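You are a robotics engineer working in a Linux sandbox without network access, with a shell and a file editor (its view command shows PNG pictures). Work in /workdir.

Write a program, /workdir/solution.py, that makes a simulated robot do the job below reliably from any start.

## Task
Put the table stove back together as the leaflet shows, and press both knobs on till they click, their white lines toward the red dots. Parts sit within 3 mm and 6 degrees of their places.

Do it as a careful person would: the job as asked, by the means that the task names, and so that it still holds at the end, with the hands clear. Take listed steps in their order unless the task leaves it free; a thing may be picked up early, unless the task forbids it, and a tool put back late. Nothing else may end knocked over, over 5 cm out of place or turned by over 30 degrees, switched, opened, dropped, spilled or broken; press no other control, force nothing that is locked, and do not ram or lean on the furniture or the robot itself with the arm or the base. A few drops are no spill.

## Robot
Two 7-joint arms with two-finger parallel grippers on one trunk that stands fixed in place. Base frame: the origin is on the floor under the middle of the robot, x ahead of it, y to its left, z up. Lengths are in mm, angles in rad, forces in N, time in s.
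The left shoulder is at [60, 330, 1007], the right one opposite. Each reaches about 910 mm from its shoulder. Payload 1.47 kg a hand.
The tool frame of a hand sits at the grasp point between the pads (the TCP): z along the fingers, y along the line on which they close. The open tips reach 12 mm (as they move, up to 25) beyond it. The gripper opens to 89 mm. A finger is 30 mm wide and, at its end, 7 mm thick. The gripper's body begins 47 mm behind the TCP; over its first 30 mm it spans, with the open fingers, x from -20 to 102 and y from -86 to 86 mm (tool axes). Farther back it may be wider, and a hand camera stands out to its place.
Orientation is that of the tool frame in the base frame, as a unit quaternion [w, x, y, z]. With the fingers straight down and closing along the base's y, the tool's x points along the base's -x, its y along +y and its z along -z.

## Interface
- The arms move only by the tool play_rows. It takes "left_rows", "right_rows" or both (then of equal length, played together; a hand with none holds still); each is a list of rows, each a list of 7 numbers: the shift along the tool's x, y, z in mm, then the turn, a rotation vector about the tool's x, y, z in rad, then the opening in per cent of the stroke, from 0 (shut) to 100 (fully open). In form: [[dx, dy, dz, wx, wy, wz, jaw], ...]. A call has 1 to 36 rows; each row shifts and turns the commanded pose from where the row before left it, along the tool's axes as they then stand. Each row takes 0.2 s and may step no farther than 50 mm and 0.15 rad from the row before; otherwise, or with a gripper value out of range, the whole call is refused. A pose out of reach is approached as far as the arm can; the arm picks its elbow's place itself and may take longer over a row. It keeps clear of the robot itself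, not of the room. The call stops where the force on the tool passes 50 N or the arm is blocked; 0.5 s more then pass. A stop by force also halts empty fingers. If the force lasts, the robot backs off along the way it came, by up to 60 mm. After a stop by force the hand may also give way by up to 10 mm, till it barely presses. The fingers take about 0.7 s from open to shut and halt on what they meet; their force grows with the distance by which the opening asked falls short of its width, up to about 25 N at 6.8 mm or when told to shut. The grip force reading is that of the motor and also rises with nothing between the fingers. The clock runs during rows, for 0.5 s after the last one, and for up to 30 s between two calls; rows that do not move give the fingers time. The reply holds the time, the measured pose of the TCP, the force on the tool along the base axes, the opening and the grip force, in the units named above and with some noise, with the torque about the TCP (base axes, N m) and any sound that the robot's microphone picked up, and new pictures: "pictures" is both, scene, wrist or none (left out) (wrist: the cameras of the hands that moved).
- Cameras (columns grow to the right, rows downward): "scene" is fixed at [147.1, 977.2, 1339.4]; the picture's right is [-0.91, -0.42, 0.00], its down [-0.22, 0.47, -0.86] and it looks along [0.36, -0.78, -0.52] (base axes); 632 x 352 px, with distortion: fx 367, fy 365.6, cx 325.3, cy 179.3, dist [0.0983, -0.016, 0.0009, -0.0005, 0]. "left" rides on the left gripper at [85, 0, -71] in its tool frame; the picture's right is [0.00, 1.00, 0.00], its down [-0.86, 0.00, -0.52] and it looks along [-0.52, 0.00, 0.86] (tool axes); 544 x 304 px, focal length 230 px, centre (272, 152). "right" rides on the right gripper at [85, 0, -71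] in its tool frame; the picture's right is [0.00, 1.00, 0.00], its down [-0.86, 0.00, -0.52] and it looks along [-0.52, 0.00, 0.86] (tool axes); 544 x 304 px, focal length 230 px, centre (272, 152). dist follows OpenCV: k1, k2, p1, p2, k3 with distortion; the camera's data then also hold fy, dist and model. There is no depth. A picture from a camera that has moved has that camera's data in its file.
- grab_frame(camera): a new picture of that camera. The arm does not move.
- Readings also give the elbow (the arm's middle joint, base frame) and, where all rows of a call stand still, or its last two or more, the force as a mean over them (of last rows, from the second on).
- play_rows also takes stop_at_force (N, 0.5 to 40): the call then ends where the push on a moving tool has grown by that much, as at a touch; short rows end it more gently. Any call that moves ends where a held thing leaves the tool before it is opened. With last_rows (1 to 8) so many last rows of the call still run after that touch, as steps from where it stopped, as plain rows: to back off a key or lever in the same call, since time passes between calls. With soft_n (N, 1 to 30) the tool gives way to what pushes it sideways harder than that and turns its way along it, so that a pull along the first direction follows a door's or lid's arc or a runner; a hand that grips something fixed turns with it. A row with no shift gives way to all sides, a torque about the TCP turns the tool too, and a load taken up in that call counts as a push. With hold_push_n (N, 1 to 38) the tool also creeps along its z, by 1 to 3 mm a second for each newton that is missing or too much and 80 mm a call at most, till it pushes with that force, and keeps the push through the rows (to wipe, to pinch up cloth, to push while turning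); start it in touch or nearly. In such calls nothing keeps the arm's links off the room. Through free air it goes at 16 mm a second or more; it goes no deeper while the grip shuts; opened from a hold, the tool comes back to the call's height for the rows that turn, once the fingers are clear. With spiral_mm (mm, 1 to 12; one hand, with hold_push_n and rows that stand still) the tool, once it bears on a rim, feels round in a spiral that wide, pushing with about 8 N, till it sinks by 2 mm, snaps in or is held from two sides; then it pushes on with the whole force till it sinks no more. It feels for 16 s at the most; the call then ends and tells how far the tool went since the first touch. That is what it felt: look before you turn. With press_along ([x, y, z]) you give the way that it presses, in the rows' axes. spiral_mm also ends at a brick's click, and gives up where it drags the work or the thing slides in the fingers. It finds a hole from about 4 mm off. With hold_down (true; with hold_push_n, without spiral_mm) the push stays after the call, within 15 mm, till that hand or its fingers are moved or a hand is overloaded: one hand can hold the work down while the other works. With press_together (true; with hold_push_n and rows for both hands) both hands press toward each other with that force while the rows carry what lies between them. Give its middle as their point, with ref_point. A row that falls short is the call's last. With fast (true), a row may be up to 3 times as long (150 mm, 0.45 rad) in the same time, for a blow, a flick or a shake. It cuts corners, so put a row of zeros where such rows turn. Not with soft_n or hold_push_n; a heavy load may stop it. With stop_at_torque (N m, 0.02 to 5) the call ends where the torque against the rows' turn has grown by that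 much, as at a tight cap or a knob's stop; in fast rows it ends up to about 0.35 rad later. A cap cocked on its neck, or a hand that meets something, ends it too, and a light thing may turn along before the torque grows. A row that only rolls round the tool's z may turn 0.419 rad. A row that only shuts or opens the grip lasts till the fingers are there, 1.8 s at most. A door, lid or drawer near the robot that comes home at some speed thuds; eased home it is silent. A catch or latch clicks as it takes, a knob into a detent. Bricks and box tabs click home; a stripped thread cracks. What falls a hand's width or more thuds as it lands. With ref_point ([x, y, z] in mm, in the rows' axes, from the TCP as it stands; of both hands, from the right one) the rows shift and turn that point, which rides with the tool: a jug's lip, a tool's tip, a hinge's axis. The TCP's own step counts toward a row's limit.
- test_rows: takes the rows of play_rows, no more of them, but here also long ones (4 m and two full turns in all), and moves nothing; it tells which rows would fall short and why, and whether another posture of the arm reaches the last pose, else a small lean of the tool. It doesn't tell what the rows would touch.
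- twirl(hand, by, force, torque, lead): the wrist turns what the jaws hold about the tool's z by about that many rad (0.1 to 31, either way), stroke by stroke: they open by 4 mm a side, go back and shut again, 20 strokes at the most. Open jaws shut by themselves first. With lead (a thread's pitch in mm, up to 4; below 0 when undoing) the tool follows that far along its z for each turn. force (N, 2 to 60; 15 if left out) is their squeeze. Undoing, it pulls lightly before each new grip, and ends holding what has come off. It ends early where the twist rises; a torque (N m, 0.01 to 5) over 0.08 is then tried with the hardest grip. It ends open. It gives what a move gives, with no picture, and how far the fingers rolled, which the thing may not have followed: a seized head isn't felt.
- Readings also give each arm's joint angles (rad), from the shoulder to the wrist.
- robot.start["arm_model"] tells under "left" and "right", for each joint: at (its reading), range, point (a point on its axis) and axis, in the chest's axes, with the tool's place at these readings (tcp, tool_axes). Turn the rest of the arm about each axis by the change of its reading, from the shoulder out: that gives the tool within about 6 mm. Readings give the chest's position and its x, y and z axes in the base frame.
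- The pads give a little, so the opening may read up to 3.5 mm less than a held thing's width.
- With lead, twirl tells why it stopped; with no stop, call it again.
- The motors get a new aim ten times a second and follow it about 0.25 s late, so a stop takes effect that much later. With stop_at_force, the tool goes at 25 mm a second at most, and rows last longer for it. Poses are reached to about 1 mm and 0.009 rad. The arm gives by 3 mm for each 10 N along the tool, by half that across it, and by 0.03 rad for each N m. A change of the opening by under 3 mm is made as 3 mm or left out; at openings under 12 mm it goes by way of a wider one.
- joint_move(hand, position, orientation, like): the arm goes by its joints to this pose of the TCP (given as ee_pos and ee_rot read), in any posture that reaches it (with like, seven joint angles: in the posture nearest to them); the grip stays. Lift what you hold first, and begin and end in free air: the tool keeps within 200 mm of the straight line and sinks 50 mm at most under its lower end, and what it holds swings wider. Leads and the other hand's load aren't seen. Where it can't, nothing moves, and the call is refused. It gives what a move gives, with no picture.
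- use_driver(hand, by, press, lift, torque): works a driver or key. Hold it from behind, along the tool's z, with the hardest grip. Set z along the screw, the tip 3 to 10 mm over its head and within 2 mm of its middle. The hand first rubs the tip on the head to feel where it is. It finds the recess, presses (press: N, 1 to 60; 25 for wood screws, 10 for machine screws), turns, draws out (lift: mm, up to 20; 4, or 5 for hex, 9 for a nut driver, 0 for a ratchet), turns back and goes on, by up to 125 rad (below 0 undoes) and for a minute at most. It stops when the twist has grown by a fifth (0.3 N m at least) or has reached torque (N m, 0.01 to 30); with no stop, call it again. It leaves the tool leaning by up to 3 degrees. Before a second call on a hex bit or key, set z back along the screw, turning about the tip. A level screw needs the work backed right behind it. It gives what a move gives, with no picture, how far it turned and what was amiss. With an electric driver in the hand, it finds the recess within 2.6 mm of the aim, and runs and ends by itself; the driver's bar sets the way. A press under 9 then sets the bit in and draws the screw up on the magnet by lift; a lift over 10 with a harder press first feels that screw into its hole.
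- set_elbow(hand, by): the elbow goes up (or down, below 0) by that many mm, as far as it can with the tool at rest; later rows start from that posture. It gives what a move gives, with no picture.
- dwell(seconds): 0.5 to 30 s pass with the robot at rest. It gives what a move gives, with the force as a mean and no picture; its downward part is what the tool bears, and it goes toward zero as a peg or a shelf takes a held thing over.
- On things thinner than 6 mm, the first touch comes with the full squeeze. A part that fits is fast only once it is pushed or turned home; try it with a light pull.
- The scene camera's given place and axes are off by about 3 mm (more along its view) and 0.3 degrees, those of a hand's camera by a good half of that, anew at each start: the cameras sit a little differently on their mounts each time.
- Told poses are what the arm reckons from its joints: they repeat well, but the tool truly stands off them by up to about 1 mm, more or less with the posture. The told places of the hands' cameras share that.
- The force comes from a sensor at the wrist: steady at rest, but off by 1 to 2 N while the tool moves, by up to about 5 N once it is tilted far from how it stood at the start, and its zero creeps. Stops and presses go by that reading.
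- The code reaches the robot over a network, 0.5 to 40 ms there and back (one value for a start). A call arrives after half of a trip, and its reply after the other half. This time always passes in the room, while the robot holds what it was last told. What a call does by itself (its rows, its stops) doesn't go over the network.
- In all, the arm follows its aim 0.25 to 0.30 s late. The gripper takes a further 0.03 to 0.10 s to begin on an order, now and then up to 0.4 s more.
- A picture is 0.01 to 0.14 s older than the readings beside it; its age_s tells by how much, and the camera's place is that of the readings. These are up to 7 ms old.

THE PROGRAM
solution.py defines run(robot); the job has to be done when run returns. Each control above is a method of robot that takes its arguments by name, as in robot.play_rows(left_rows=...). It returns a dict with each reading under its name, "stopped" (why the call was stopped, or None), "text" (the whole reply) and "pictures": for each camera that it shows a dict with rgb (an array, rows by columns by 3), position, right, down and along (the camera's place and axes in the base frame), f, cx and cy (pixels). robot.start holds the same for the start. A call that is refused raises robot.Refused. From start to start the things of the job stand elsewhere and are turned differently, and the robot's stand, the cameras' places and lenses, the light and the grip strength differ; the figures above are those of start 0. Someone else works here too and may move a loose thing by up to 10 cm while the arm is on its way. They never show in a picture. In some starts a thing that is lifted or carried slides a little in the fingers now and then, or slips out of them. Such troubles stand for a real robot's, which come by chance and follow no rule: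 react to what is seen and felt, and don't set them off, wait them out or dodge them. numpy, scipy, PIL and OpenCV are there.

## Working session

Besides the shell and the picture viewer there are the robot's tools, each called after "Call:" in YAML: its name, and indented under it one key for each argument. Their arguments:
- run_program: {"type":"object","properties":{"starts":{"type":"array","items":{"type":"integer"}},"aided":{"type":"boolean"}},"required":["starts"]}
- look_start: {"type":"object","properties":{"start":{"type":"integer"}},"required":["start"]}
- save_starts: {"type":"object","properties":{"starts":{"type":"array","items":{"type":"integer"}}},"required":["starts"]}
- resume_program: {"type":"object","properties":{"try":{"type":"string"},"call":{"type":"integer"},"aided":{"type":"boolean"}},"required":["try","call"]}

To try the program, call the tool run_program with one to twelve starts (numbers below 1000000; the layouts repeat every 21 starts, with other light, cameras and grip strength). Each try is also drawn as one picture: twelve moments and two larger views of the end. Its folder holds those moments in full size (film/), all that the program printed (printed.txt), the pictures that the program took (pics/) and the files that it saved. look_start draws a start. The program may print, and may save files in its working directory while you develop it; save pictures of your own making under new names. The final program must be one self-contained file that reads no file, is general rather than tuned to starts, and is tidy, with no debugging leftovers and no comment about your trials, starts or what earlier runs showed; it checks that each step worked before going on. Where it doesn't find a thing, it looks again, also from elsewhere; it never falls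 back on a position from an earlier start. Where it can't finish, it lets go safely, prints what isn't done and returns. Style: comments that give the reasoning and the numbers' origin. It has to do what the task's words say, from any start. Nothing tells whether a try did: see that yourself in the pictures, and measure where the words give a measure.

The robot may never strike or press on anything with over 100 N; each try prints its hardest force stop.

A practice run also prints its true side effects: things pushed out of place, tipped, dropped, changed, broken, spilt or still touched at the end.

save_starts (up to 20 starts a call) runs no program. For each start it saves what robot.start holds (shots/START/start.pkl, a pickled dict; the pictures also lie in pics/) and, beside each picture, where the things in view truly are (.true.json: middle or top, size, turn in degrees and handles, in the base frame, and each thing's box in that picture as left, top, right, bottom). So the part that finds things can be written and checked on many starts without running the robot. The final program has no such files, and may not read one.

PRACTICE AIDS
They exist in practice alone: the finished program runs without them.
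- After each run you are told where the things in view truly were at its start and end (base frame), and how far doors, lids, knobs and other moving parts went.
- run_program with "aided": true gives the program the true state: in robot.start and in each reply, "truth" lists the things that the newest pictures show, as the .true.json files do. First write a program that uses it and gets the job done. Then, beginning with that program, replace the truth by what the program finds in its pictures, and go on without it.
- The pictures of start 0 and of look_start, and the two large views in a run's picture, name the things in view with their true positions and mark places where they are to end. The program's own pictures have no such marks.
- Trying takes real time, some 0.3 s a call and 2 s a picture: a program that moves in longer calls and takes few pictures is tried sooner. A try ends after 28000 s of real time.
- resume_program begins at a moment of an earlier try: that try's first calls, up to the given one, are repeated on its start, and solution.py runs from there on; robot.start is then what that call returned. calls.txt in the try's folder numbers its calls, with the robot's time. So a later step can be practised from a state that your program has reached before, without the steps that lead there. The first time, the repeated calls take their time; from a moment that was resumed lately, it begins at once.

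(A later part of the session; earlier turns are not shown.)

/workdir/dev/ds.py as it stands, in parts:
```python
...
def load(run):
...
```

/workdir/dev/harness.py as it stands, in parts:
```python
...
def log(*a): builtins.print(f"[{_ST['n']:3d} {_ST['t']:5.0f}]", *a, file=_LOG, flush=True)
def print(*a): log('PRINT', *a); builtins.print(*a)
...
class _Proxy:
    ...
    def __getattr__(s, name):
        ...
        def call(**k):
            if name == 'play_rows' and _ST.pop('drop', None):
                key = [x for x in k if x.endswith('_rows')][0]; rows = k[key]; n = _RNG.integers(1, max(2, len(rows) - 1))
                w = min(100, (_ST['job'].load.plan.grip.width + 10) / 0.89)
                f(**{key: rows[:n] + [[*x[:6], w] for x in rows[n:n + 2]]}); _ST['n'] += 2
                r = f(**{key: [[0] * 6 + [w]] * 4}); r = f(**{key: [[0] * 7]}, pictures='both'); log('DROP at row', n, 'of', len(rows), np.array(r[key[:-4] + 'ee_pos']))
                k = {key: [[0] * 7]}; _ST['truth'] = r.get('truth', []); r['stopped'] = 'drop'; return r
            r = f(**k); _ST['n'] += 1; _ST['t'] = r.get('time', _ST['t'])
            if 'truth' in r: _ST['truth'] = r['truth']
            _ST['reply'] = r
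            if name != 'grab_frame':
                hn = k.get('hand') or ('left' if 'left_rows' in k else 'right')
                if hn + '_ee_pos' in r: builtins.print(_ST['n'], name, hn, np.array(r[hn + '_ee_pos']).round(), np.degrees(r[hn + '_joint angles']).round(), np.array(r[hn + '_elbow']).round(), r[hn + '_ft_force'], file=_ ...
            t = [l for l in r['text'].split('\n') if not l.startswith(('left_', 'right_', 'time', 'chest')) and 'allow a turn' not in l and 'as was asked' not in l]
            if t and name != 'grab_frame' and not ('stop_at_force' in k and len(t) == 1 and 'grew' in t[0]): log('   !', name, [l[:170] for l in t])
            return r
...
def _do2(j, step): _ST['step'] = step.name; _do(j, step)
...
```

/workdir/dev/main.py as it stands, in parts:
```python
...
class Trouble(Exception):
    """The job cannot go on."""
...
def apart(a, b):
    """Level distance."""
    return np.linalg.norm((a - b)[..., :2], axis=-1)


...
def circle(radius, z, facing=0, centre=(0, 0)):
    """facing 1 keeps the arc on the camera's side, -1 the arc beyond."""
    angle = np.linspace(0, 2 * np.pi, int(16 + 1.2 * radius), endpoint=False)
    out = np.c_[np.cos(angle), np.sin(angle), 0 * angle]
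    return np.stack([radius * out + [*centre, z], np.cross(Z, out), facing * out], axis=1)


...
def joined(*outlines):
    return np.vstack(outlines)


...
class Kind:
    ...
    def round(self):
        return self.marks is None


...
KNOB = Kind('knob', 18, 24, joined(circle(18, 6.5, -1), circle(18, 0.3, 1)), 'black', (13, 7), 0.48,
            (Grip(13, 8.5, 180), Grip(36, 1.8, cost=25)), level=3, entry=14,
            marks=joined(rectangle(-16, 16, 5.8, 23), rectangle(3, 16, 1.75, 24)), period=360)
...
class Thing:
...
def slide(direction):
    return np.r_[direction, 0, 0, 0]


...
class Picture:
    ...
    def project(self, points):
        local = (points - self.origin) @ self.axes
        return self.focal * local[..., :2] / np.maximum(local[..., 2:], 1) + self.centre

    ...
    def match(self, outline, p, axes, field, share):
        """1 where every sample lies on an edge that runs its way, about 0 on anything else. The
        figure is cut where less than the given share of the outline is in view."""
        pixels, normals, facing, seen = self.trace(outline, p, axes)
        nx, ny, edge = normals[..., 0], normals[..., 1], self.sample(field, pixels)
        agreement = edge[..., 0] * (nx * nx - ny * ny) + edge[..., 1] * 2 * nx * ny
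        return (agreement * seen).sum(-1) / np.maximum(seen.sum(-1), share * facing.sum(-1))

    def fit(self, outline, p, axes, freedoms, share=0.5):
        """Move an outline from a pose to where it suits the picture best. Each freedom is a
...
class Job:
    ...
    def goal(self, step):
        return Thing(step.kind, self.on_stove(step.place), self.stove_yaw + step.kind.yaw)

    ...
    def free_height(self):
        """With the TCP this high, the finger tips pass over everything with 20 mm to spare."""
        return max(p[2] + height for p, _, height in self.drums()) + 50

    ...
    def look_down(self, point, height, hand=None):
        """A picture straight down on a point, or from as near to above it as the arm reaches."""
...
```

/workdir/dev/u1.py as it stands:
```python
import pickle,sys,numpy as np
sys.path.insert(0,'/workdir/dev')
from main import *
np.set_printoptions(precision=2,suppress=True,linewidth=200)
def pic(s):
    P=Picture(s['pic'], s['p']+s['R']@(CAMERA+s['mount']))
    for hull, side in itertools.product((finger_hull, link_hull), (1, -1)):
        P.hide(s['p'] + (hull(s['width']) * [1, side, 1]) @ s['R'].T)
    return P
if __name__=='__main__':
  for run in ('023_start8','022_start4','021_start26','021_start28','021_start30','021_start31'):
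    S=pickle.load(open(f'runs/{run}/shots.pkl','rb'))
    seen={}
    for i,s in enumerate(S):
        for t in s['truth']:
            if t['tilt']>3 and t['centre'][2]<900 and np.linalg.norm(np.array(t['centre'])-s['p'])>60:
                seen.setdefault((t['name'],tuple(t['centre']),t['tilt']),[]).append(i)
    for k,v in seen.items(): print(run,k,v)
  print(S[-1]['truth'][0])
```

```bash
cd /workdir; cat > dev/u2.py <<'E'
from u1 import *
cases=[('023_start8','large burner cup',[12,14,15,16,18,24,26],24,joined(circle(28,12),circle(16.8,24),circle(7.8,24))),
('023_start8','small burner cup',[18,20,21,22,24,27,28,33,34],24,joined(circle(22,12),circle(12.6,24),circle(7.8,24))),
('023_start8','large burner ring',[24,26,27,28,15,16][:4],16,joined(circle(29,10),circle(10.2,16))),
('021_start28','small burner ring',list(range(39,60)),16,joined(circle(23,10),circle(10.2,16))),
('022_start4','large burner cap',[39,40,42,43,45,46,48,49],16,joined(circle(22,9),circle(8.2,16))),
('021_start26','small burner cap',list(range(51,69)),16,joined(circle(16,9),circle(8.2,16)))]
ims=[]
for run,name,idx,h,out in cases:
    S=pickle.load(open(f'/workdir/runs/{run}/shots.pkl','rb'));acc={};cnt=0;row=[]
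    for i in idx:
        s=S[i];T=[t for t in s['truth'] if t['name']==name and t['tilt']==180]
        if not T: continue
        p=np.array(T[0]['centre'])-[0,0,h/2];P=pic(s);px=P.project(p+h/2*Z)
        if np.linalg.norm(p-P.origin)>300 or not(40<px[0]<504 and 40<px[1]<264): continue
        a,m=P.fit(out,p,np.eye(3),[(slide(X),3,.5),(slide(Y),3,.5)],0.8)
        print(name,i,'dist',np.linalg.norm(p-P.origin).round(),a,round(m,2))
        if m<0.4: continue
        p=p+[*a,0];cnt+=1
        im=cv2.resize(cv2.getRectSubPix(s['pic']['rgb'],(110,110),tuple(px)),None,fx=2,fy=2,interpolation=cv2.INTER_CUBIC)[...,::-1].copy();row.append(im)
        for r in np.arange(3,31,.4):
            for z in np.arange(0,h+1,1):
                for f in (0,1,-1):
                    acc[r.round(1),z,f]=acc.get((r.round(1),z,f),0)+P.match(circle(r,z,f),p,np.eye(3),P.edges,0.8)
    for f in (0,1,-1):
        b=sorted(((v/max(cnt,1),k) for k,v in acc.items() if k[2]==f),reverse=True);keep=[]
        for v,k in b:
            if v>0.5 and all(abs(k[0]-q[0])+abs(k[1]-q[1])/3>3 for _,q in keep): keep.append((round(v,2),k))
        print('   facing',f,[(float(v),float(k[0]),int(k[1])) for v,k in keep[:6]])
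    ims.append(np.hstack((row+[np.zeros((220,220,3),np.uint8)]*5)[:5]))
cv2.imwrite('/workdir/view/a.png',np.vstack(ims))
E
cd dev; python u2.py 2>&1 | tail -70
```

```text
/workdir/dev/main.py:366: RuntimeWarning: invalid value encountered in scalar divide
  return (agreement * seen).sum(-1) / np.maximum(seen.sum(-1), share * facing.sum(-1))
large burner cup 12 dist 246.0 [0.7  0.62] 0.92
large burner cup 14 dist 237.0 [0.55 0.11] 0.9
large burner cup 24 dist 174.0 [0.78 0.48] 0.87
large burner cup 26 dist 258.0 [1.   0.41] 0.9
   facing 0 [(0.99, 7.8, 24), (0.99, 27.8, 12), (0.92, 15.4, 23), (0.75, 29.8, 8), (0.72, 17.8, 18), (0.59, 17.0, 11)]
   facing 1 [(0.99, 27.8, 11), (0.99, 7.8, 24), (0.98, 15.4, 24), (0.95, 29.0, 17), (0.9, 26.6, 5), (0.88, 6.2, 19)]
   facing -1 [(0.99, 7.8, 24), (0.98, 27.8, 12), (0.89, 15.0, 24), (0.86, 29.8, 8), (0.8, 26.2, 17), (0.78, 9.4, 19)]
small burner cup 18 dist 179.0 [0.39 0.5 ] 0.91
small burner cup 20 dist 235.0 [0.38 0.5 ] 0.91
small burner cup 21 dist 200.0 [1.14 0.34] 0.82
small burner cup 24 dist 263.0 [ 1. -1.] 0
small burner cup 27 dist 247.0 [0.51 1.25] 0.88
small burner cup 33 dist 208.0 [0.73 0.68] 0.39
   facing 0 [(0.99, 7.8, 24), (0.94, 21.8, 12), (0.92, 11.4, 24), (0.64, 23.8, 8), (0.62, 13.4, 14), (0.61, 13.8, 22)]
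   facing 1 [(0.99, 7.8, 24), (0.99, 22.2, 12), (0.95, 11.4, 24), (0.85, 20.6, 7), (0.85, 12.6, 12), (0.82, 21.8, 0)]
   facing -1 [(0.99, 7.8, 24), (0.9, 11.0, 24), (0.9, 22.6, 11), (0.87, 20.6, 15), (0.82, 13.4, 22), (0.58, 18.2, 18)]
large burner ring 24 dist 176.0 [0.91 0.98] 0.9
large burner ring 26 dist 236.0 [0.09 0.59] 0.9
   facing 0 [(0.97, 9.4, 16), (0.97, 28.2, 10), (0.78, 17.8, 16), (0.78, 30.2, 6), (0.74, 7.4, 12), (0.68, 28.6, 1)]
   facing 1 [(0.97, 9.0, 16), (0.96, 28.2, 8), (0.94, 29.0, 15), (0.9, 27.8, 0), (0.86, 17.8, 16), (0.78, 7.4, 11)]
   facing -1 [(0.97, 9.4, 16), (0.97, 27.8, 11), (0.88, 29.8, 7), (0.82, 25.8, 15), (0.75, 18.6, 15), (0.71, 11.0, 11)]
small burner ring 39 dist 207.0 [-1.26 -1.2 ] 0.18
small burner ring 40 dist 165.0 [-1.45  0.09] 0.82
small burner ring 41 dist 124.0 [-1.8  -0.18] 0.67
   facing 0 [(0.93, 22.6, 8), (0.87, 9.4, 15), (0.86, 12.6, 15), (0.79, 13.4, 8), (0.76, 11.0, 10), (0.75, 24.6, 4)]
   facing 1 [(0.97, 22.2, 7), (0.95, 12.6, 8), (0.92, 23.4, 13), (0.9, 21.4, 0), (0.9, 13.0, 16), (0.89, 9.8, 16)]
   facing -1 [(0.92, 22.6, 8), (0.9, 9.4, 15), (0.86, 13.0, 14), (0.73, 13.8, 7), (0.72, 24.6, 4), (0.72, 20.6, 12)]
large burner cap 39 dist 286.0 [-0.1  0.2] 0.64
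large burner cap 40 dist 182.0 [0.36 0.68] 0.69
large burner cap 42 dist 283.0 [ 0.06 -0.12] 0.71
large burner cap 43 dist 182.0 [ 0.55 -0.  ] 0.73
large burner cap 45 dist 283.0 [ 0.07 -0.19] 0.7
large burner cap 46 dist 182.0 [-1.66  0.44] 0.82
large burner cap 48 dist 283.0 [-0.05 -0.41] 0.71
large burner cap 49 dist 195.0 [ 0.29 -0.07] 0.71
   facing 0 [(0.85, 21.8, 10), (0.72, 23.0, 4), (0.6, 7.4, 15), (0.59, 20.2, 15), (0.53, 21.0, 0)]
   facing 1 []
   facing -1 [(0.87, 21.8, 10), (0.74, 20.2, 15), (0.74, 23.4, 5), (0.52, 21.8, 0), (0.5, 7.4, 16)]
small burner cap 63 dist 299.0 [ 0.21 -1.04] 0.14
small burner cap 65 dist 184.0 [-1.3  -0.15] 0.71
small burner cap 66 dist 158.0 [-0.81  0.04] 0.6
   facing 0 [(0.78, 15.8, 9), (0.7, 9.0, 15)]
   facing 1 [(0.93, 15.0, 1), (0.9, 8.6, 9), (0.85, 15.8, 9), (0.71, 17.8, 4), (0.7, 6.6, 13), (0.55, 13.0, 6)]
   facing -1 [(0.74, 16.2, 9), (0.73, 7.4, 16), (0.53, 13.8, 11)]
```

View /workdir/view/a.png

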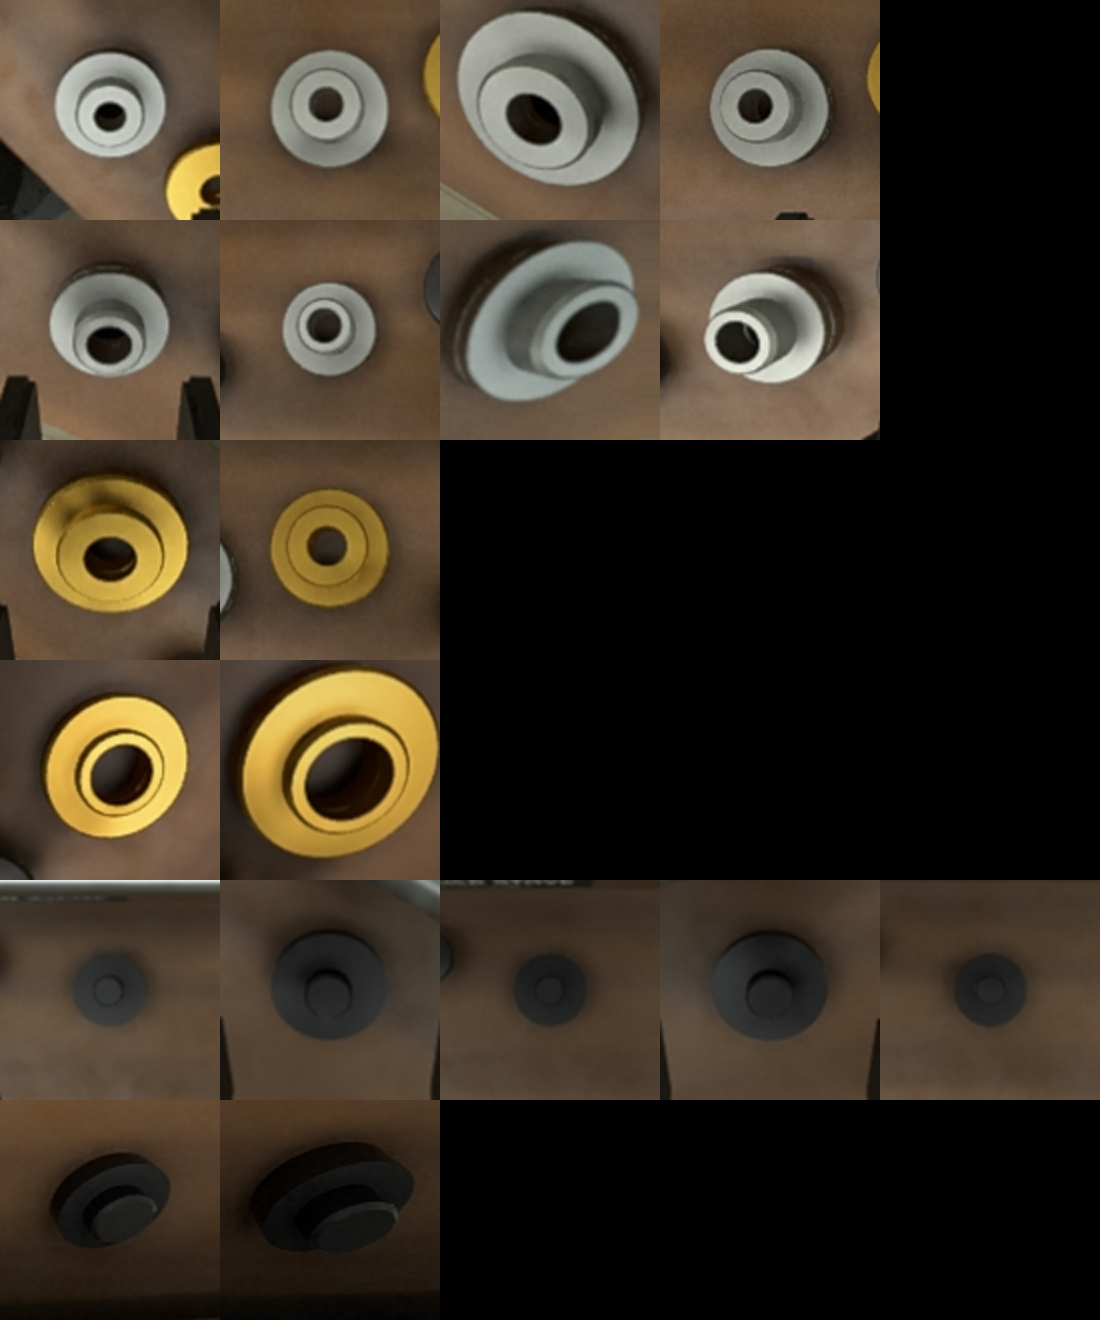

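```bash
cd /workdir; cp dev/main.py dev/main_v3.py; python -c "import scipy,sys,numpy,cv2;print(scipy.__version__,numpy.__version__,cv2.__version__,sys.version)"; nproc
cat > dev/dropset.py <<'E'

DROP = 0.75; _CASES = []
def _recover(j, kind, where):
    nm = 'stove knob' if kind.name == 'knob' else kind.name
    hand = j.hands[int(where[1] < 0)]; first = len(_SHOTS)
    for off in ((-80, 0), (-10, 70), (-10, -70)):
        j.look_down(np.array([*(where[:2] + off), j.stove[2]]), max(140 + 2 * kind.radius, j.free_height() + 105 - j.stove[2]), hand)
    known = [(t.kind.name, t.p, t.yaw) for t in j.loose + [j.goal(s) for s in j.done if s.name not in _FAKE]]
    T = [t for t in _ST['truth'] if t['name'] == nm and all(n.replace('junk ', '') != kind.name or apart(p, np.array(t['centre'])) > 12 for n, p, _ in known)]
    T = sorted(T, key=lambda t: apart(np.array(t['centre']), where))
    t = T[0] if T else None
    _CASES.append(dict(kind=kind.name, where=where, shots=_SHOTS[first:], known=known, truth=t, stove=(j.stove, j.stove_yaw)))
    pickle.dump(_CASES, open('cases.pkl', 'wb'))
    log('LANDED', kind.name, 'from', (where - j.stove).round(), 'at', t and (np.array(t['centre']) - [0, 0, kind.height / 2] - j.stove).round(), 'tilt', t and t['tilt'], 'went', t and apart(np.array(t['centre']), where).round())
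    if not t or t['tilt'] > 3 or apart(np.array(t['centre']), where) > 150:
        if t: j.loose.append(Thing(replace(kind, name='junk ' + kind.name), np.array(t['centre']) - [0, 0, kind.height / 2], 0))
        raise Trouble('tilted')
    j.loose.append(Thing(kind, np.array(t['centre']) - [0, 0, kind.height / 2], t['yaw'] + (90 if kind is KNOB else 45)))
Job.recover = _recover; _FAKE = set()
def _do3(j, step):
    try: _do2(j, step)
    except Trouble as e: log('TROUBLE', e); j.done.append(step); _FAKE.add(step.name)
Job.do = _do3
Job.choose = lambda j, step: max([t for t in j.loose if t.kind is step.kind] or (_ for _ in ()).throw(Trouble('none')), key=lambda t: t.p[1] * step.side)
E
sed -i 's/n = _RNG.integers(1, max(2, len(rows) - 1))/n = _RNG.integers(1, max(2, min(len(rows) - 1, _RNG.choice([14, 20, 36]))))/' dev/harness.py
cat dev/main.py dev/harness.py dev/dropset.py > solution.py; python -m py_compile solution.py
```

```text
1.16.1 2.3.5 4.12.0 3.13.15 (main, Aug  5 2026, 12:25:43) [GCC 15.3.0]
2
```

Call:
run_program:
  starts: [37,39,40,42,43,45,46,48]
  aided: true

```text
start 37: the program ran to its end; ended at 777 s after 421 calls; force stops 0; side effects: none; picture: runs/025_start37/film.png
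truly, at the start (base frame, mm): drip dish middle [557.0, 435.0, 746.0], turned -155.0 degrees; large burner cup middle [518.0, 247.0, 752.0], turned -99.0 degrees; large burner ring middle [491.0, 152.0, 748.0], turned -96.0 degrees; large burner cap middle [527.0, -82.0, 748.0], turned -79.0 degrees; pan support middle [833.0, 509.0, 769.0], turned -135.0 degrees; drip dish middle [548.0, -362.0, 746.0], turned -85.0 degrees; small burner cup middle [501.0, 17.0, 752.0], turned -98.0 degrees; small burner ring middle [485.0, -186.0, 748.0], turned -58.0 degrees; small burner cap middle [485.0, 84.0, 748.0], turned 8.0 degrees; pan support middle [744.0, -410.0, 769.0], turned -78.0 degrees; stove knob middle [691.0, 352.0, 752.0], turned -135.0 degrees; stove knob middle [584.0, -233.0, 752.0], turned -63.0 degrees; table stove middle [702.0, 50.0, 783.0], turned -90.0 degrees
truly, at the end (base frame, mm): drip dish middle [646.0, 183.0, 826.0], turned 175.0 degrees; large burner cup middle [602.0, 209.0, 839.0], turned -4.0 degrees; large burner ring middle [612.0, 157.0, 832.0], turned 19.0 degrees; large burner cap middle [658.0, 182.0, 833.0], turned 124.0 degrees; pan support middle [759.0, 374.0, 769.0], turned -167.0 degrees; drip dish middle [628.0, -116.0, 823.0], turned -79.0 degrees; small burner cup middle [712.0, -77.0, 826.0], turned -127.0 degrees; small burner ring middle [628.0, -115.0, 820.0], turned -62.0 degrees; small burner cap middle [541.0, -6.0, 748.0], turned -154.0 degrees; pan support middle [721.0, 176.0, 854.0], turned -2.0 degrees; stove knob middle [642.0, 311.0, 752.0], turned 13.0 degrees; stove knob middle [610.0, 14.0, 826.0], turned -89.0 degrees
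A drip dish slipped out of the fingers.
A drip dish slipped out of the fingers.
A drip dish slipped out of the fingers.
A drip dish slipped out of the fingers.
A drip dish slipped out of the fingers.
A drip dish slipped out of the fingers.
A drip dish slipped out of the fingers.
A large burner cup slipped out of the fingers.
A large burner ring slipped out of the fingers.
A large burner ring slipped out of the fingers.
A large burner ring slipped out of the fingers.
A small burner ring slipped out of the fingers.
A large burner cap slipped out of the fingers.
A large burner cap slipped out of the fingers.
A small burner cap slipped out of the fingers.
A pan support slipped out of the fingers.
A pan support slipped out of the fingers.
A pan support slipped out of the fingers.
A pan support slipped out of the fingers.
A knob slipped out of the fingers.
The stove is together, and both knobs have clicked.

start 39: the program ran to its end; ended at 515 s after 293 calls; force stops 0; side effects: none; picture: runs/025_start39/film.png
truly, at the start (base frame, mm): drip dish middle [550.0, 385.0, 746.0], turned 36.0 degrees; large burner cup middle [502.0, 156.0, 752.0], turned 168.0 degrees; large burner ring middle [499.0, 67.0, 748.0], turned 178.0 degrees; large burner cap middle [527.0, -203.0, 748.0], turned 172.0 degrees; pan support middle [779.0, 379.0, 769.0], turned 7.0 degrees; drip dish middle [589.0, -541.0, 746.0], turned -89.0 degrees; small burner cup middle [516.0, -96.0, 752.0], turned 130.0 degrees; small burner ring middle [477.0, -293.0, 748.0], turned -176.0 degrees; small burner cap middle [499.0, -1.0, 748.0], turned 48.0 degrees; pan support middle [777.0, -398.0, 769.0], turned -180.0 degrees; stove knob middle [594.0, 245.0, 752.0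], turned -54.0 degrees; stove knob middle [551.0, -416.0, 752.0], turned 53.0 degrees; table stove middle [701.0, -50.0, 783.0], turned -90.0 degrees
truly, at the end (base frame, mm): drip dish middle [586.0, 285.0, 761.0], turned 34.0 degrees; large burner cup middle [712.0, 78.0, 826.0], turned -120.0 degrees; large burner ring middle [712.0, 78.0, 840.0], turned 134.0 degrees; large burner cap middle [712.0, 78.0, 849.0], turned -173.0 degrees; pan support middle [740.0, 377.0, 769.0], turned -11.0 degrees; drip dish middle [618.0, -281.0, 818.0], turned -84.0 degrees; small burner cup middle [496.0, -128.0, 752.0], turned 68.0 degrees; small burner ring middle [627.0, -199.0, 821.0], turned -153.0 degrees; small burner cap middle [665.0, -190.0, 820.0], turned 30.0 degrees; pan support middle [736.0, -228.0, 849.0], turned -111.0 degrees; stove knob middle [596.0, 243.0, 752.0], turned -55.0 degrees; stove knob middle [180.0, 18.0, 58.0], turned -175.0 degrees
A drip dish slipped out of the fingers.
A drip dish slipped out of the fingers.
A drip dish slipped out of the fingers.
A large burner cup slipped out of the fingers.
A small burner cup slipped out of the fingers.
A large burner ring slipped out of the fingers.
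A small burner ring slipped out of the fingers.
A small burner cap slipped out of the fingers.
A pan support slipped out of the fingers.
A pan support slipped out of the fingers.
A pan support slipped out of the fingers.
A knob slipped out of the fingers.
The stove is together, and both knobs have clicked.

start 40: the program ran to its end; ended at 547 s after 303 calls; force stops 0; side effects: none; picture: runs/025_start40/film.png
truly, at the start (base frame, mm): drip dish middle [541.0, 289.0, 746.0], turned -2.0 degrees; large burner cup middle [488.0, 34.0, 752.0], turned -82.0 degrees; large burner ring middle [512.0, -69.0, 748.0], turned -94.0 degrees; large burner cap middle [495.0, -266.0, 748.0], turned -100.0 degrees; pan support middle [782.0, 267.0, 769.0], turned -157.0 degrees; drip dish middle [541.0, -562.0, 746.0], turned 47.0 degrees; small burner cup middle [514.0, -146.0, 752.0], turned -92.0 degrees; small burner ring middle [601.0, -396.0, 748.0], turned -73.0 degrees; small burner cap middle [469.0, 152.0, 748.0], turned 96.0 degrees; pan support middle [803.0, -465.0, 769.0], turned 92.0 degrees; stove knob middle [579.0, 174.0, 752.0], turned 113.0 degrees; stove knob middle [489.0, -352.0, 752.0], turned 56.0 degrees; table stove middle [701.0, -100.0, 783.0], turned -90.0 degrees
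truly, at the end (base frame, mm): drip dish middle [585.0, 207.0, 763.0], turned -10.0 degrees; large burner cup middle [713.0, 28.0, 826.0], turned -100.0 degrees; large burner ring middle [664.0, 56.0, 824.0], turned -131.0 degrees; large burner cap middle [462.0, -204.0, 748.0], turned -111.0 degrees; pan support middle [718.0, 27.0, 853.0], turned -180.0 degrees; drip dish middle [619.0, -400.0, 759.0], turned 81.0 degrees; small burner cup middle [662.0, -244.0, 824.0], turned -87.0 degrees; small burner ring middle [601.0, -396.0, 748.0], turned -73.0 degrees; small burner cap middle [521.0, 44.0, 748.0], turned -23.0 degrees; pan support middle [720.0, -366.0, 819.0], turned 165.0 degrees; stove knob middle [579.0, 174.0, 752.0], turned 113.0 degrees; stove knob middle [610.0, -136.0, 826.0], turned -90.0 degrees
A drip dish slipped out of the fingers.
A drip dish slipped out of the fingers.
A small burner cup slipped out of the fingers.
A small burner cup slipped out of the fingers.
A small burner cup slipped out of the fingers.
A large burner ring slipped out of the fingers.
A large burner ring slipped out of the fingers.
A large burner cap slipped out of the fingers.
A small burner cap slipped out of the fingers.
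A pan support slipped out of the fingers.
A pan support slipped out of the fingers.
A pan support slipped out of the fingers.
A pan support slipped out of the fingers.
A knob slipped out of the fingers.
The stove is together, and both knobs have clicked.

start 42: the program ran to its end; ended at 546 s after 296 calls; force stops 0; side effects: none; picture: runs/025_start42/film.png
truly, at the start (base frame, mm): drip dish middle [547.0, 513.0, 746.0], turned -134.0 degrees; large burner cup middle [463.0, 150.0, 752.0], turned -73.0 degrees; large burner ring middle [458.0, 48.0, 748.0], turned -122.0 degrees; large burner cap middle [457.0, -118.0, 748.0], turned -112.0 degrees; pan support middle [759.0, 481.0, 769.0], turned -78.0 degrees; drip dish middle [535.0, -450.0, 746.0], turned -34.0 degrees; small burner cup middle [444.0, -41.0, 752.0], turned -112.0 degrees; small burner ring middle [449.0, -187.0, 748.0], turned -86.0 degrees; small burner cap middle [429.0, 238.0, 748.0], turned -72.0 degrees; pan support middle [745.0, -411.0, 769.0], turned 17.0 degrees; stove knob middle [619.0, 344.0, 752.0], turned 118.0 degrees; stove knob middle [465.0, -285.0, 752.0], turned -77.0 degrees; table stove middle [652.0, 0.0, 783.0], turned -90.0 degrees
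truly, at the end (base frame, mm): drip dish middle [662.0, 127.0, 818.0], turned -164.0 degrees; large burner cup middle [662.0, 128.0, 826.0], turned -59.0 degrees; large burner ring middle [586.0, 144.0, 825.0], turned -112.0 degrees; large burner cap middle [561.0, 55.0, 822.0], turned -104.0 degrees; pan support middle [702.0, 349.0, 781.0], turned -116.0 degrees; drip dish middle [662.0, -128.0, 818.0], turned 0.0 degrees; small burner cup middle [662.0, -128.0, 826.0], turned -127.0 degrees; small burner ring middle [662.0, -128.0, 840.0], turned -117.0 degrees; small burner cap middle [440.0, 146.0, 748.0], turned -114.0 degrees; pan support middle [692.0, -297.0, 807.0], turned 43.0 degrees; stove knob middle [605.0, 343.0, 752.0], turned 117.0 degrees; stove knob middle [499.0, -101.0, 752.0], turned -66.0 degrees
A drip dish slipped out of the fingers.
A drip dish slipped out of the fingers.
A large burner ring slipped out of the fingers.
A large burner ring slipped out of the fingers.
A large burner ring slipped out of the fingers.
A large burner cap slipped out of the fingers.
A small burner cap slipped out of the fingers.
A pan support slipped out of the fingers.
A pan support slipped out of the fingers.
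A pan support slipped out of the fingers.
A pan support slipped out of the fingers.
A knob slipped out of the fingers.
The stove is together, and both knobs have clicked.

start 43: the program crashed; ended at 722 s after 460 calls; force stops 0; side effects: none; picture: runs/025_start43/film.png
truly, at the start (base frame, mm): drip dish middle [532.0, 384.0, 746.0], turned 39.0 degrees; large burner cup middle [500.0, 146.0, 752.0], turned -82.0 degrees; large burner ring middle [493.0, 45.0, 748.0], turned -89.0 degrees; large burner cap middle [513.0, -155.0, 748.0], turned 156.0 degrees; pan support middle [740.0, 417.0, 769.0], turned 158.0 degrees; drip dish middle [524.0, -468.0, 746.0], turned -96.0 degrees; small burner cup middle [521.0, -83.0, 752.0], turned -90.0 degrees; small burner ring middle [514.0, -244.0, 748.0], turned -98.0 degrees; small burner cap middle [500.0, -21.0, 748.0], turned -68.0 degrees; pan support middle [781.0, -483.0, 769.0], turned -138.0 degrees; stove knob middle [609.0, 226.0, 752.0], turned 111.0 degrees; stove knob middle [477.0, -321.0, 752.0], turned 79.0 degrees; table stove middle [701.0, -50.0, 783.0], turned -90.0 degrees
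truly, at the end (base frame, mm): drip dish middle [577.0, 255.0, 761.0], turned 33.0 degrees; large burner cup middle [547.0, 128.0, 759.0], turned -87.0 degrees; large burner ring middle [510.0, 64.0, 748.0], turned -95.0 degrees; large burner cap middle [545.0, 19.0, 748.0], turned -159.0 degrees; pan support middle [724.0, 232.0, 811.0], turned 125.0 degrees; drip dish middle [597.0, -320.0, 785.0], turned -101.0 degrees; small burner cup middle [611.0, -174.0, 829.0], turned -99.0 degrees; small burner ring middle [666.0, -187.0, 820.0], turned -16.0 degrees; small burner cap middle [706.0, -229.0, 820.0], turned 170.0 degrees; pan support middle [711.0, -179.0, 841.0], turned -91.0 degrees; stove knob middle [610.0, 226.0, 752.0], turned 111.0 degrees; stove knob middle [477.0, -321.0, 752.0], turned 79.0 degrees; table stove middle [701.0, -50.0, 783.0], turned -90.0 degrees; leaflet middle [995.0, -101.0, 873.0], turned -89.0 degrees
^^^^^^^^^^^^^^^^^^^^^^^^^^^^^^^^^^^^^^^
  File "solution.py", line 1072, in _carry2
    _carry(j, pose)
    ~~~~~~^^^^^^^^^
  File "solution.py", line 695, in carry
    raise Setback('it slipped out')
<run_path>.Setback: it slipped out

During handling of the above exception, another exception occurred:

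Traceback (most recent call last):
  File "solution.py", line 1086, in run
    try: _run(_Proxy(robot))
         ~~~~^^^^^^^^^^^^^^^
  File "solution.py", line 993, in run
    job.assemble()
    ~~~~~~~~~~~~^^
  File "solution.py", line 979, in assemble
    self.do(step)
    ~~~~~~~^^^^^^
  File "solution.py", line 1109, in _do3
    try: _do2(j, step)
         ~~~~^^^^^^^^^
  File "solution.py", line 1063, in _do2
    def _do2(j, step): _ST['step'] = step.name; _do(j, step)
                                                ~~~^^^^^^^^^
  File "solution.py", line 960, in do
    self.unload()
    ~~~~~~~~~~~^^
  File "solution.py", line 926, in unload
    self.recover(origin.kind, where)
    ~~~~~~~~~~~~^^^^^^^^^^^^^^^^^^^^
  File "solution.py", line 1095, in _recover
    j.look_down(np.array([*(where[:2] + off), j.stove[2]]), max(140 + 2 * kind.radius, j.free_height() + 105 - j.stove[2]), hand)
    ~~~~~~~~~~~^^^^^^^^^^^^^^^^^^^^^^^^^^^^^^^^^^^^^^^^^^^^^^^^^^^^^^^^^^^^^^^^^^^^^^^^^^^^^^^^^^^^^^^^^^^^^^^^^^^^^^^^^^^^^^^^^^
  File "solution.py", line 712, in look_down
    self.travel(hand, pose)
    ~~~~~~~~~~~^^^^^^^^^^^^
  File "solution.py", line 677, in travel
    self.cross(hand, pose)
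    ~~~~~~~~~~^^^^^^^^^^^^
  File "solution.py", line 665, in cross
    return hand.move(*self.route(hand.pose.at_least(z), pose.at_least(z)), pose)
           ~~~~~~~~~^^^^^^^^^^^^^^^^^^^^^^^^^^^^^^^^^^^^^^^^^^^^^^^^^^^^^^^^^^^^
  File "solution.py", line 527, in move
    return self.play(rows + [[0] * 6], **options)
           ~~~~~~~~~^^^^^^^^^^^^^^^^^^^^^^^^^^^^^
  File "solution.py", line 511, in play
    self.reply = self.robot.play_rows(**{f'{self.name}_rows': part}, **options)
                 ~~~~~~~~~~~~~~~~~~~~^^^^^^^^^^^^^^^^^^^^^^^^^^^^^^^^^^^^^^^^^^
  File "solution.py", line 1022, in call
    w = min(100, (_ST['job'].load.plan.grip.width + 10) / 0.89)
                  ^^^^^^^^^^^^^^^^^^^^
AttributeError: 'NoneType' object has no attribute 'plan'

start 45: the program ran to its end; ended at 689 s after 417 calls; force stops 0; side effects: stove knob small on the floor; picture: runs/025_start45/film.png
truly, at the start (base frame, mm): drip dish middle [546.0, 436.0, 746.0], turned -138.0 degrees; large burner cup middle [595.0, 244.0, 752.0], turned 90.0 degrees; large burner ring middle [498.0, 61.0, 748.0], turned -94.0 degrees; large burner cap middle [524.0, -153.0, 748.0], turned -79.0 degrees; pan support middle [770.0, 330.0, 769.0], turned -126.0 degrees; drip dish middle [553.0, -416.0, 746.0], turned -81.0 degrees; small burner cup middle [527.0, -74.0, 752.0], turned -82.0 degrees; small burner ring middle [480.0, -236.0, 748.0], turned -99.0 degrees; small burner cap middle [464.0, -167.0, 748.0], turned 177.0 degrees; pan support middle [839.0, -406.0, 769.0], turned -11.0 degrees; stove knob middle [497.0, 246.0, 752.0], turned -49.0 degrees; stove knob middle [526.0, -298.0, 752.0], turned -179.0 degrees; table stove middle [702.0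, -50.0, 783.0], turned -90.0 degrees
truly, at the end (base frame, mm): drip dish middle [575.0, 328.0, 746.0], turned -152.0 degrees; large burner cup middle [713.0, 78.0, 826.0], turned 121.0 degrees; large burner ring middle [533.0, 61.0, 769.0], turned -90.0 degrees; large burner cap middle [555.0, -122.0, 762.0], turned -105.0 degrees; pan support middle [694.0, 96.0, 845.0], turned -180.0 degrees; drip dish middle [655.0, -196.0, 830.0], turned -102.0 degrees; small burner cup middle [500.0, -88.0, 752.0], turned -70.0 degrees; small burner ring middle [661.0, -192.0, 820.0], turned -104.0 degrees; small burner cap middle [456.0, -128.0, 748.0], turned 172.0 degrees; pan support middle [727.0, -322.0, 815.0], turned -1.0 degrees; stove knob middle [553.0, 256.0, 755.0], turned -161.0 degrees; stove knob middle [575.0, -498.0, 12.0], turned 132.0 degrees
A drip dish slipped out of the fingers.
A drip dish slipped out of the fingers.
A drip dish slipped out of the fingers.
A drip dish slipped out of the fingers.
A large burner cup slipped out of the fingers.
A large burner cup slipped out of the fingers.
A large burner cup slipped out of the fingers.
A small burner cup slipped out of the fingers.
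A large burner ring slipped out of the fingers.
A small burner ring slipped out of the fingers.
A large burner cap slipped out of the fingers.
A small burner cap slipped out of the fingers.
A pan support slipped out of the fingers.
A pan support slipped out of the fingers.
A pan support slipped out of the fingers.
A pan support slipped out of the fingers.
A pan support slipped out of the fingers.
A pan support slipped out of the fingers.
A pan support slipped out of the fingers.
A knob slipped out of the fingers.
A knob slipped out of the fingers.
The stove is together, and both knobs have clicked.

start 46: the program ran to its end; ended at 717 s after 388 calls; force stops 0; side effects: none; picture: runs/025_start46/film.png
truly, at the start (base frame, mm): drip dish middle [591.0, 287.0, 746.0], turned 42.0 degrees; large burner cup middle [485.0, 104.0, 752.0], turned 115.0 degrees; large burner ring middle [514.0, -50.0, 748.0], turned -88.0 degrees; large burner cap middle [507.0, -300.0, 748.0], turned 14.0 degrees; pan support middle [805.0, 255.0, 769.0], turned -149.0 degrees; drip dish middle [586.0, -543.0, 746.0], turned -83.0 degrees; small burner cup middle [510.0, -186.0, 752.0], turned -82.0 degrees; small burner ring middle [493.0, -384.0, 748.0], turned 115.0 degrees; small burner cap middle [531.0, -128.0, 748.0], turned -93.0 degrees; pan support middle [809.0, -533.0, 769.0], turned -56.0 degrees; stove knob middle [568.0, 129.0, 752.0], turned -85.0 degrees; stove knob middle [664.0, -428.0, 752.0], turned 79.0 degrees; table stove middle [702.0, -150.0, 783.0], turned -90.0 degrees
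truly, at the end (base frame, mm): drip dish middle [713.0, -22.0, 819.0], turned 15.0 degrees; large burner cup middle [632.0, 14.0, 824.0], turned 107.0 degrees; large burner ring middle [667.0, -52.0, 829.0], turned -88.0 degrees; large burner cap middle [668.0, -51.0, 838.0], turned 36.0 degrees; pan support middle [711.0, -19.0, 858.0], turned 180.0 degrees; drip dish middle [585.0, -449.0, 746.0], turned -18.0 degrees; small burner cup middle [656.0, -269.0, 827.0], turned -128.0 degrees; small burner ring middle [536.0, -341.0, 748.0], turned -1.0 degrees; small burner cap middle [513.0, -161.0, 751.0], turned -165.0 degrees; pan support middle [726.0, -488.0, 781.0], turned 1.0 degrees; stove knob middle [610.0, -114.0, 826.0], turned -89.0 degrees; stove knob middle [665.0, -416.0, 752.0], turned 66.0 degrees
A drip dish slipped out of the fingers.
A drip dish slipped out of the fingers.
A drip dish slipped out of the fingers.
A large burner cup slipped out of the fingers.
A large burner cup slipped out of the fingers.
A large burner cup slipped out of the fingers.
A large burner cup slipped out of the fingers.
A small burner cup slipped out of the fingers.
A small burner cup slipped out of the fingers.
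A small burner cup slipped out of the fingers.
A large burner ring slipped out of the fingers.
A small burner ring slipped out of the fingers.
A large burner cap slipped out of the fingers.
A large burner cap slipped out of the fingers.
A small burner cap slipped out of the fingers.
A small burner cap slipped out of the fingers.
A small burner cap slipped out of the fingers.
A pan support slipped out of the fingers.
A pan support slipped out of the fingers.
The stove is together, and both knobs have clicked.

start 48: the program ran to its end; ended at 592 s after 327 calls; force stops 0; side effects: none; picture: runs/025_start48/film.png
truly, at the start (base frame, mm): drip dish middle [464.0, 349.0, 746.0], turned -9.0 degrees; large burner cup middle [458.0, 118.0, 752.0], turned -86.0 degrees; large burner ring middle [437.0, -19.0, 748.0], turned -179.0 degrees; large burner cap middle [439.0, -242.0, 748.0], turned -160.0 degrees; pan support middle [680.0, 250.0, 769.0], turned -78.0 degrees; drip dish middle [461.0, -520.0, 746.0], turned 44.0 degrees; small burner cup middle [457.0, -153.0, 752.0], turned -88.0 degrees; small burner ring middle [432.0, -321.0, 748.0], turned -104.0 degrees; small burner cap middle [440.0, -92.0, 748.0], turned 161.0 degrees; pan support middle [895.0, -395.0, 769.0], turned 9.0 degrees; stove knob middle [515.0, 186.0, 752.0], turned 166.0 degrees; stove knob middle [646.0, -372.0, 752.0], turned -176.0 degrees; table stove middle [651.0, -100.0, 783.0], turned -90.0 degrees
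truly, at the end (base frame, mm): drip dish middle [518.0, 266.0, 746.0], turned -23.0 degrees; large burner cup middle [618.0, 56.0, 830.0], turned -80.0 degrees; large burner ring middle [628.0, 49.0, 844.0], turned 128.0 degrees; large burner cap middle [545.0, -66.0, 822.0], turned -127.0 degrees; pan support middle [681.0, 177.0, 813.0], turned -37.0 degrees; drip dish middle [662.0, -227.0, 818.0], turned 89.0 degrees; small burner cup middle [452.0, -202.0, 752.0], turned -74.0 degrees; small burner ring middle [457.0, -283.0, 748.0], turned -87.0 degrees; small burner cap middle [539.0, -223.0, 820.0], turned 19.0 degrees; pan support middle [727.0, -340.0, 813.0], turned 27.0 degrees; stove knob middle [514.0, 181.0, 752.0], turned 170.0 degrees; stove knob middle [607.0, -371.0, 752.0], turned 48.0 degrees
A drip dish slipped out of the fingers.
A large burner cup slipped out of the fingers.
A large burner cup slipped out of the fingers.
A large burner cup slipped out of the fingers.
A large burner cup slipped out of the fingers.
A small burner cup slipped out of the fingers.
A large burner ring slipped out of the fingers.
A large burner ring slipped out of the fingers.
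A large burner ring slipped out of the fingers.
A small burner ring slipped out of the fingers.
A large burner cap slipped out of the fingers.
A small burner cap slipped out of the fingers.
A small burner cap slipped out of the fingers.
A pan support slipped out of the fingers.
A pan support slipped out of the fingers.
The stove is together, and both knobs have clicked.
```

```bash
cd /workdir; cat > dev/u3.py <<'E'
import pickle,glob,numpy as np
C=[]
for f in sorted(glob.glob('/workdir/runs/025_*/cases.pkl')): C+=pickle.load(open(f,'rb'))
if __name__=='__main__':
  print(len(C))
  by={}
  for i,c in enumerate(C):
    t=c['truth'];s=c['stove'][0]
    if not t: by.setdefault(c['kind'].split()[-1],[]).append(f'{i}:lost');continue
    h=c['where'][2]-s[2];d=np.linalg.norm((np.array(t['centre'])-c['where'])[:2])
    by.setdefault(c['kind'].split()[-1],[]).append(f"{i}:{'H' if h>0 else 'l'}{'S' if t['centre'][2]>s[2]+3 else 't'}{t['tilt']}/{d:.0f}")
  for k,v in by.items(): print(k,' '.join(v))
E
python dev/u3.py
```

```text
138
dish 0:HS8/4 1:lt0/19 2:HS0/20 3:HS0/29 4:HS0/27 5:HS0/27 6:HS4/10 20:lt16/14 21:lt0/34 22:HS7/28 32:Ht17/26 33:Ht13/72 46:Ht0/23 47:HS0/31 58:Ht16/3 59:Ht0/33 60:Ht47/13 83:lt0/40 84:lt14/27 85:Ht0/46 86:HS8/4 104:lt0/32 105:Ht0/12 106:HS4/17 123:lt14/12
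cup 7:HS5/11 23:HS0/35 24:Ht180/94 34:Ht0/6 35:HS0/20 36:HS50/20 61:Ht40/35 62:HS0/40 63:HS50/34 87:HS0/18 88:HS0/15 89:HS0/14 90:Ht180/76 107:HS0/23 108:HS0/27 109:HS0/34 110:HS12/22 111:HS0/33 112:HS0/32 113:HS20/4 124:Ht0/86 125:HS0/17 126:HS0/16 127:HS16/9 128:Ht180/79
ring 8:lt0/9 9:Ht0/27 10:HS31/32 11:HS0/24 25:HS0/25 26:HS7/31 37:HS0/16 38:HS14/0 48:HS0/26 49:HS0/13 50:HS17/32 64:Ht180/68 65:HS0/2 66:HS0/1 67:HS0/5 68:HS0/9 69:HS0/13 70:HS0/2 71:HS0/6 72:HS0/5 91:Ht90/47 92:HS0/7 114:HS17/3 115:Ht180/17 129:HS0/37 130:HS0/31 131:HS24/6 132:Ht180/83
cap 12:HS0/15 13:HS97/13 14:Ht180/47 27:HS25/4 39:Ht180/71 40:Ht180/73 51:HS17/30 52:Ht180/63 73:Ht0/99 74:HS0/4 75:HS180/58 93:Ht97/61 94:Ht180/170 116:HS0/32 117:HS17/5 118:Ht0/14 119:Ht0/116 120:Ht40/45 133:HS21/37 134:HS0/24 135:HS180/74
support 15:lt3/20 16:lt0/30 17:lt0/22 18:HS10/9 28:Ht0/33 29:Ht180/218 30:HS6/18 41:Ht0/29 42:HS9/5 43:lt0/28 44:HS52/53 53:lt0/31 54:lt0/27 55:Ht9/25 56:Ht33/29 76:lt0/39 77:Ht39/31 78:Ht0/38 79:lt0/3 80:HS0/1 81:HS0/2 82:HS0/1 95:Ht0/29 96:HS2/5 97:HS3/7 98:HS3/16 99:HS3/25 100:Ht0/21 101:Ht45/54 121:HS9/3 122:Ht9/94 136:Ht42/18 137:Ht41/32
knob 19:lt123/45 31:lost 45:lt0/28 57:Ht0/32 102:Ht107/200 103:Ht0/278
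```

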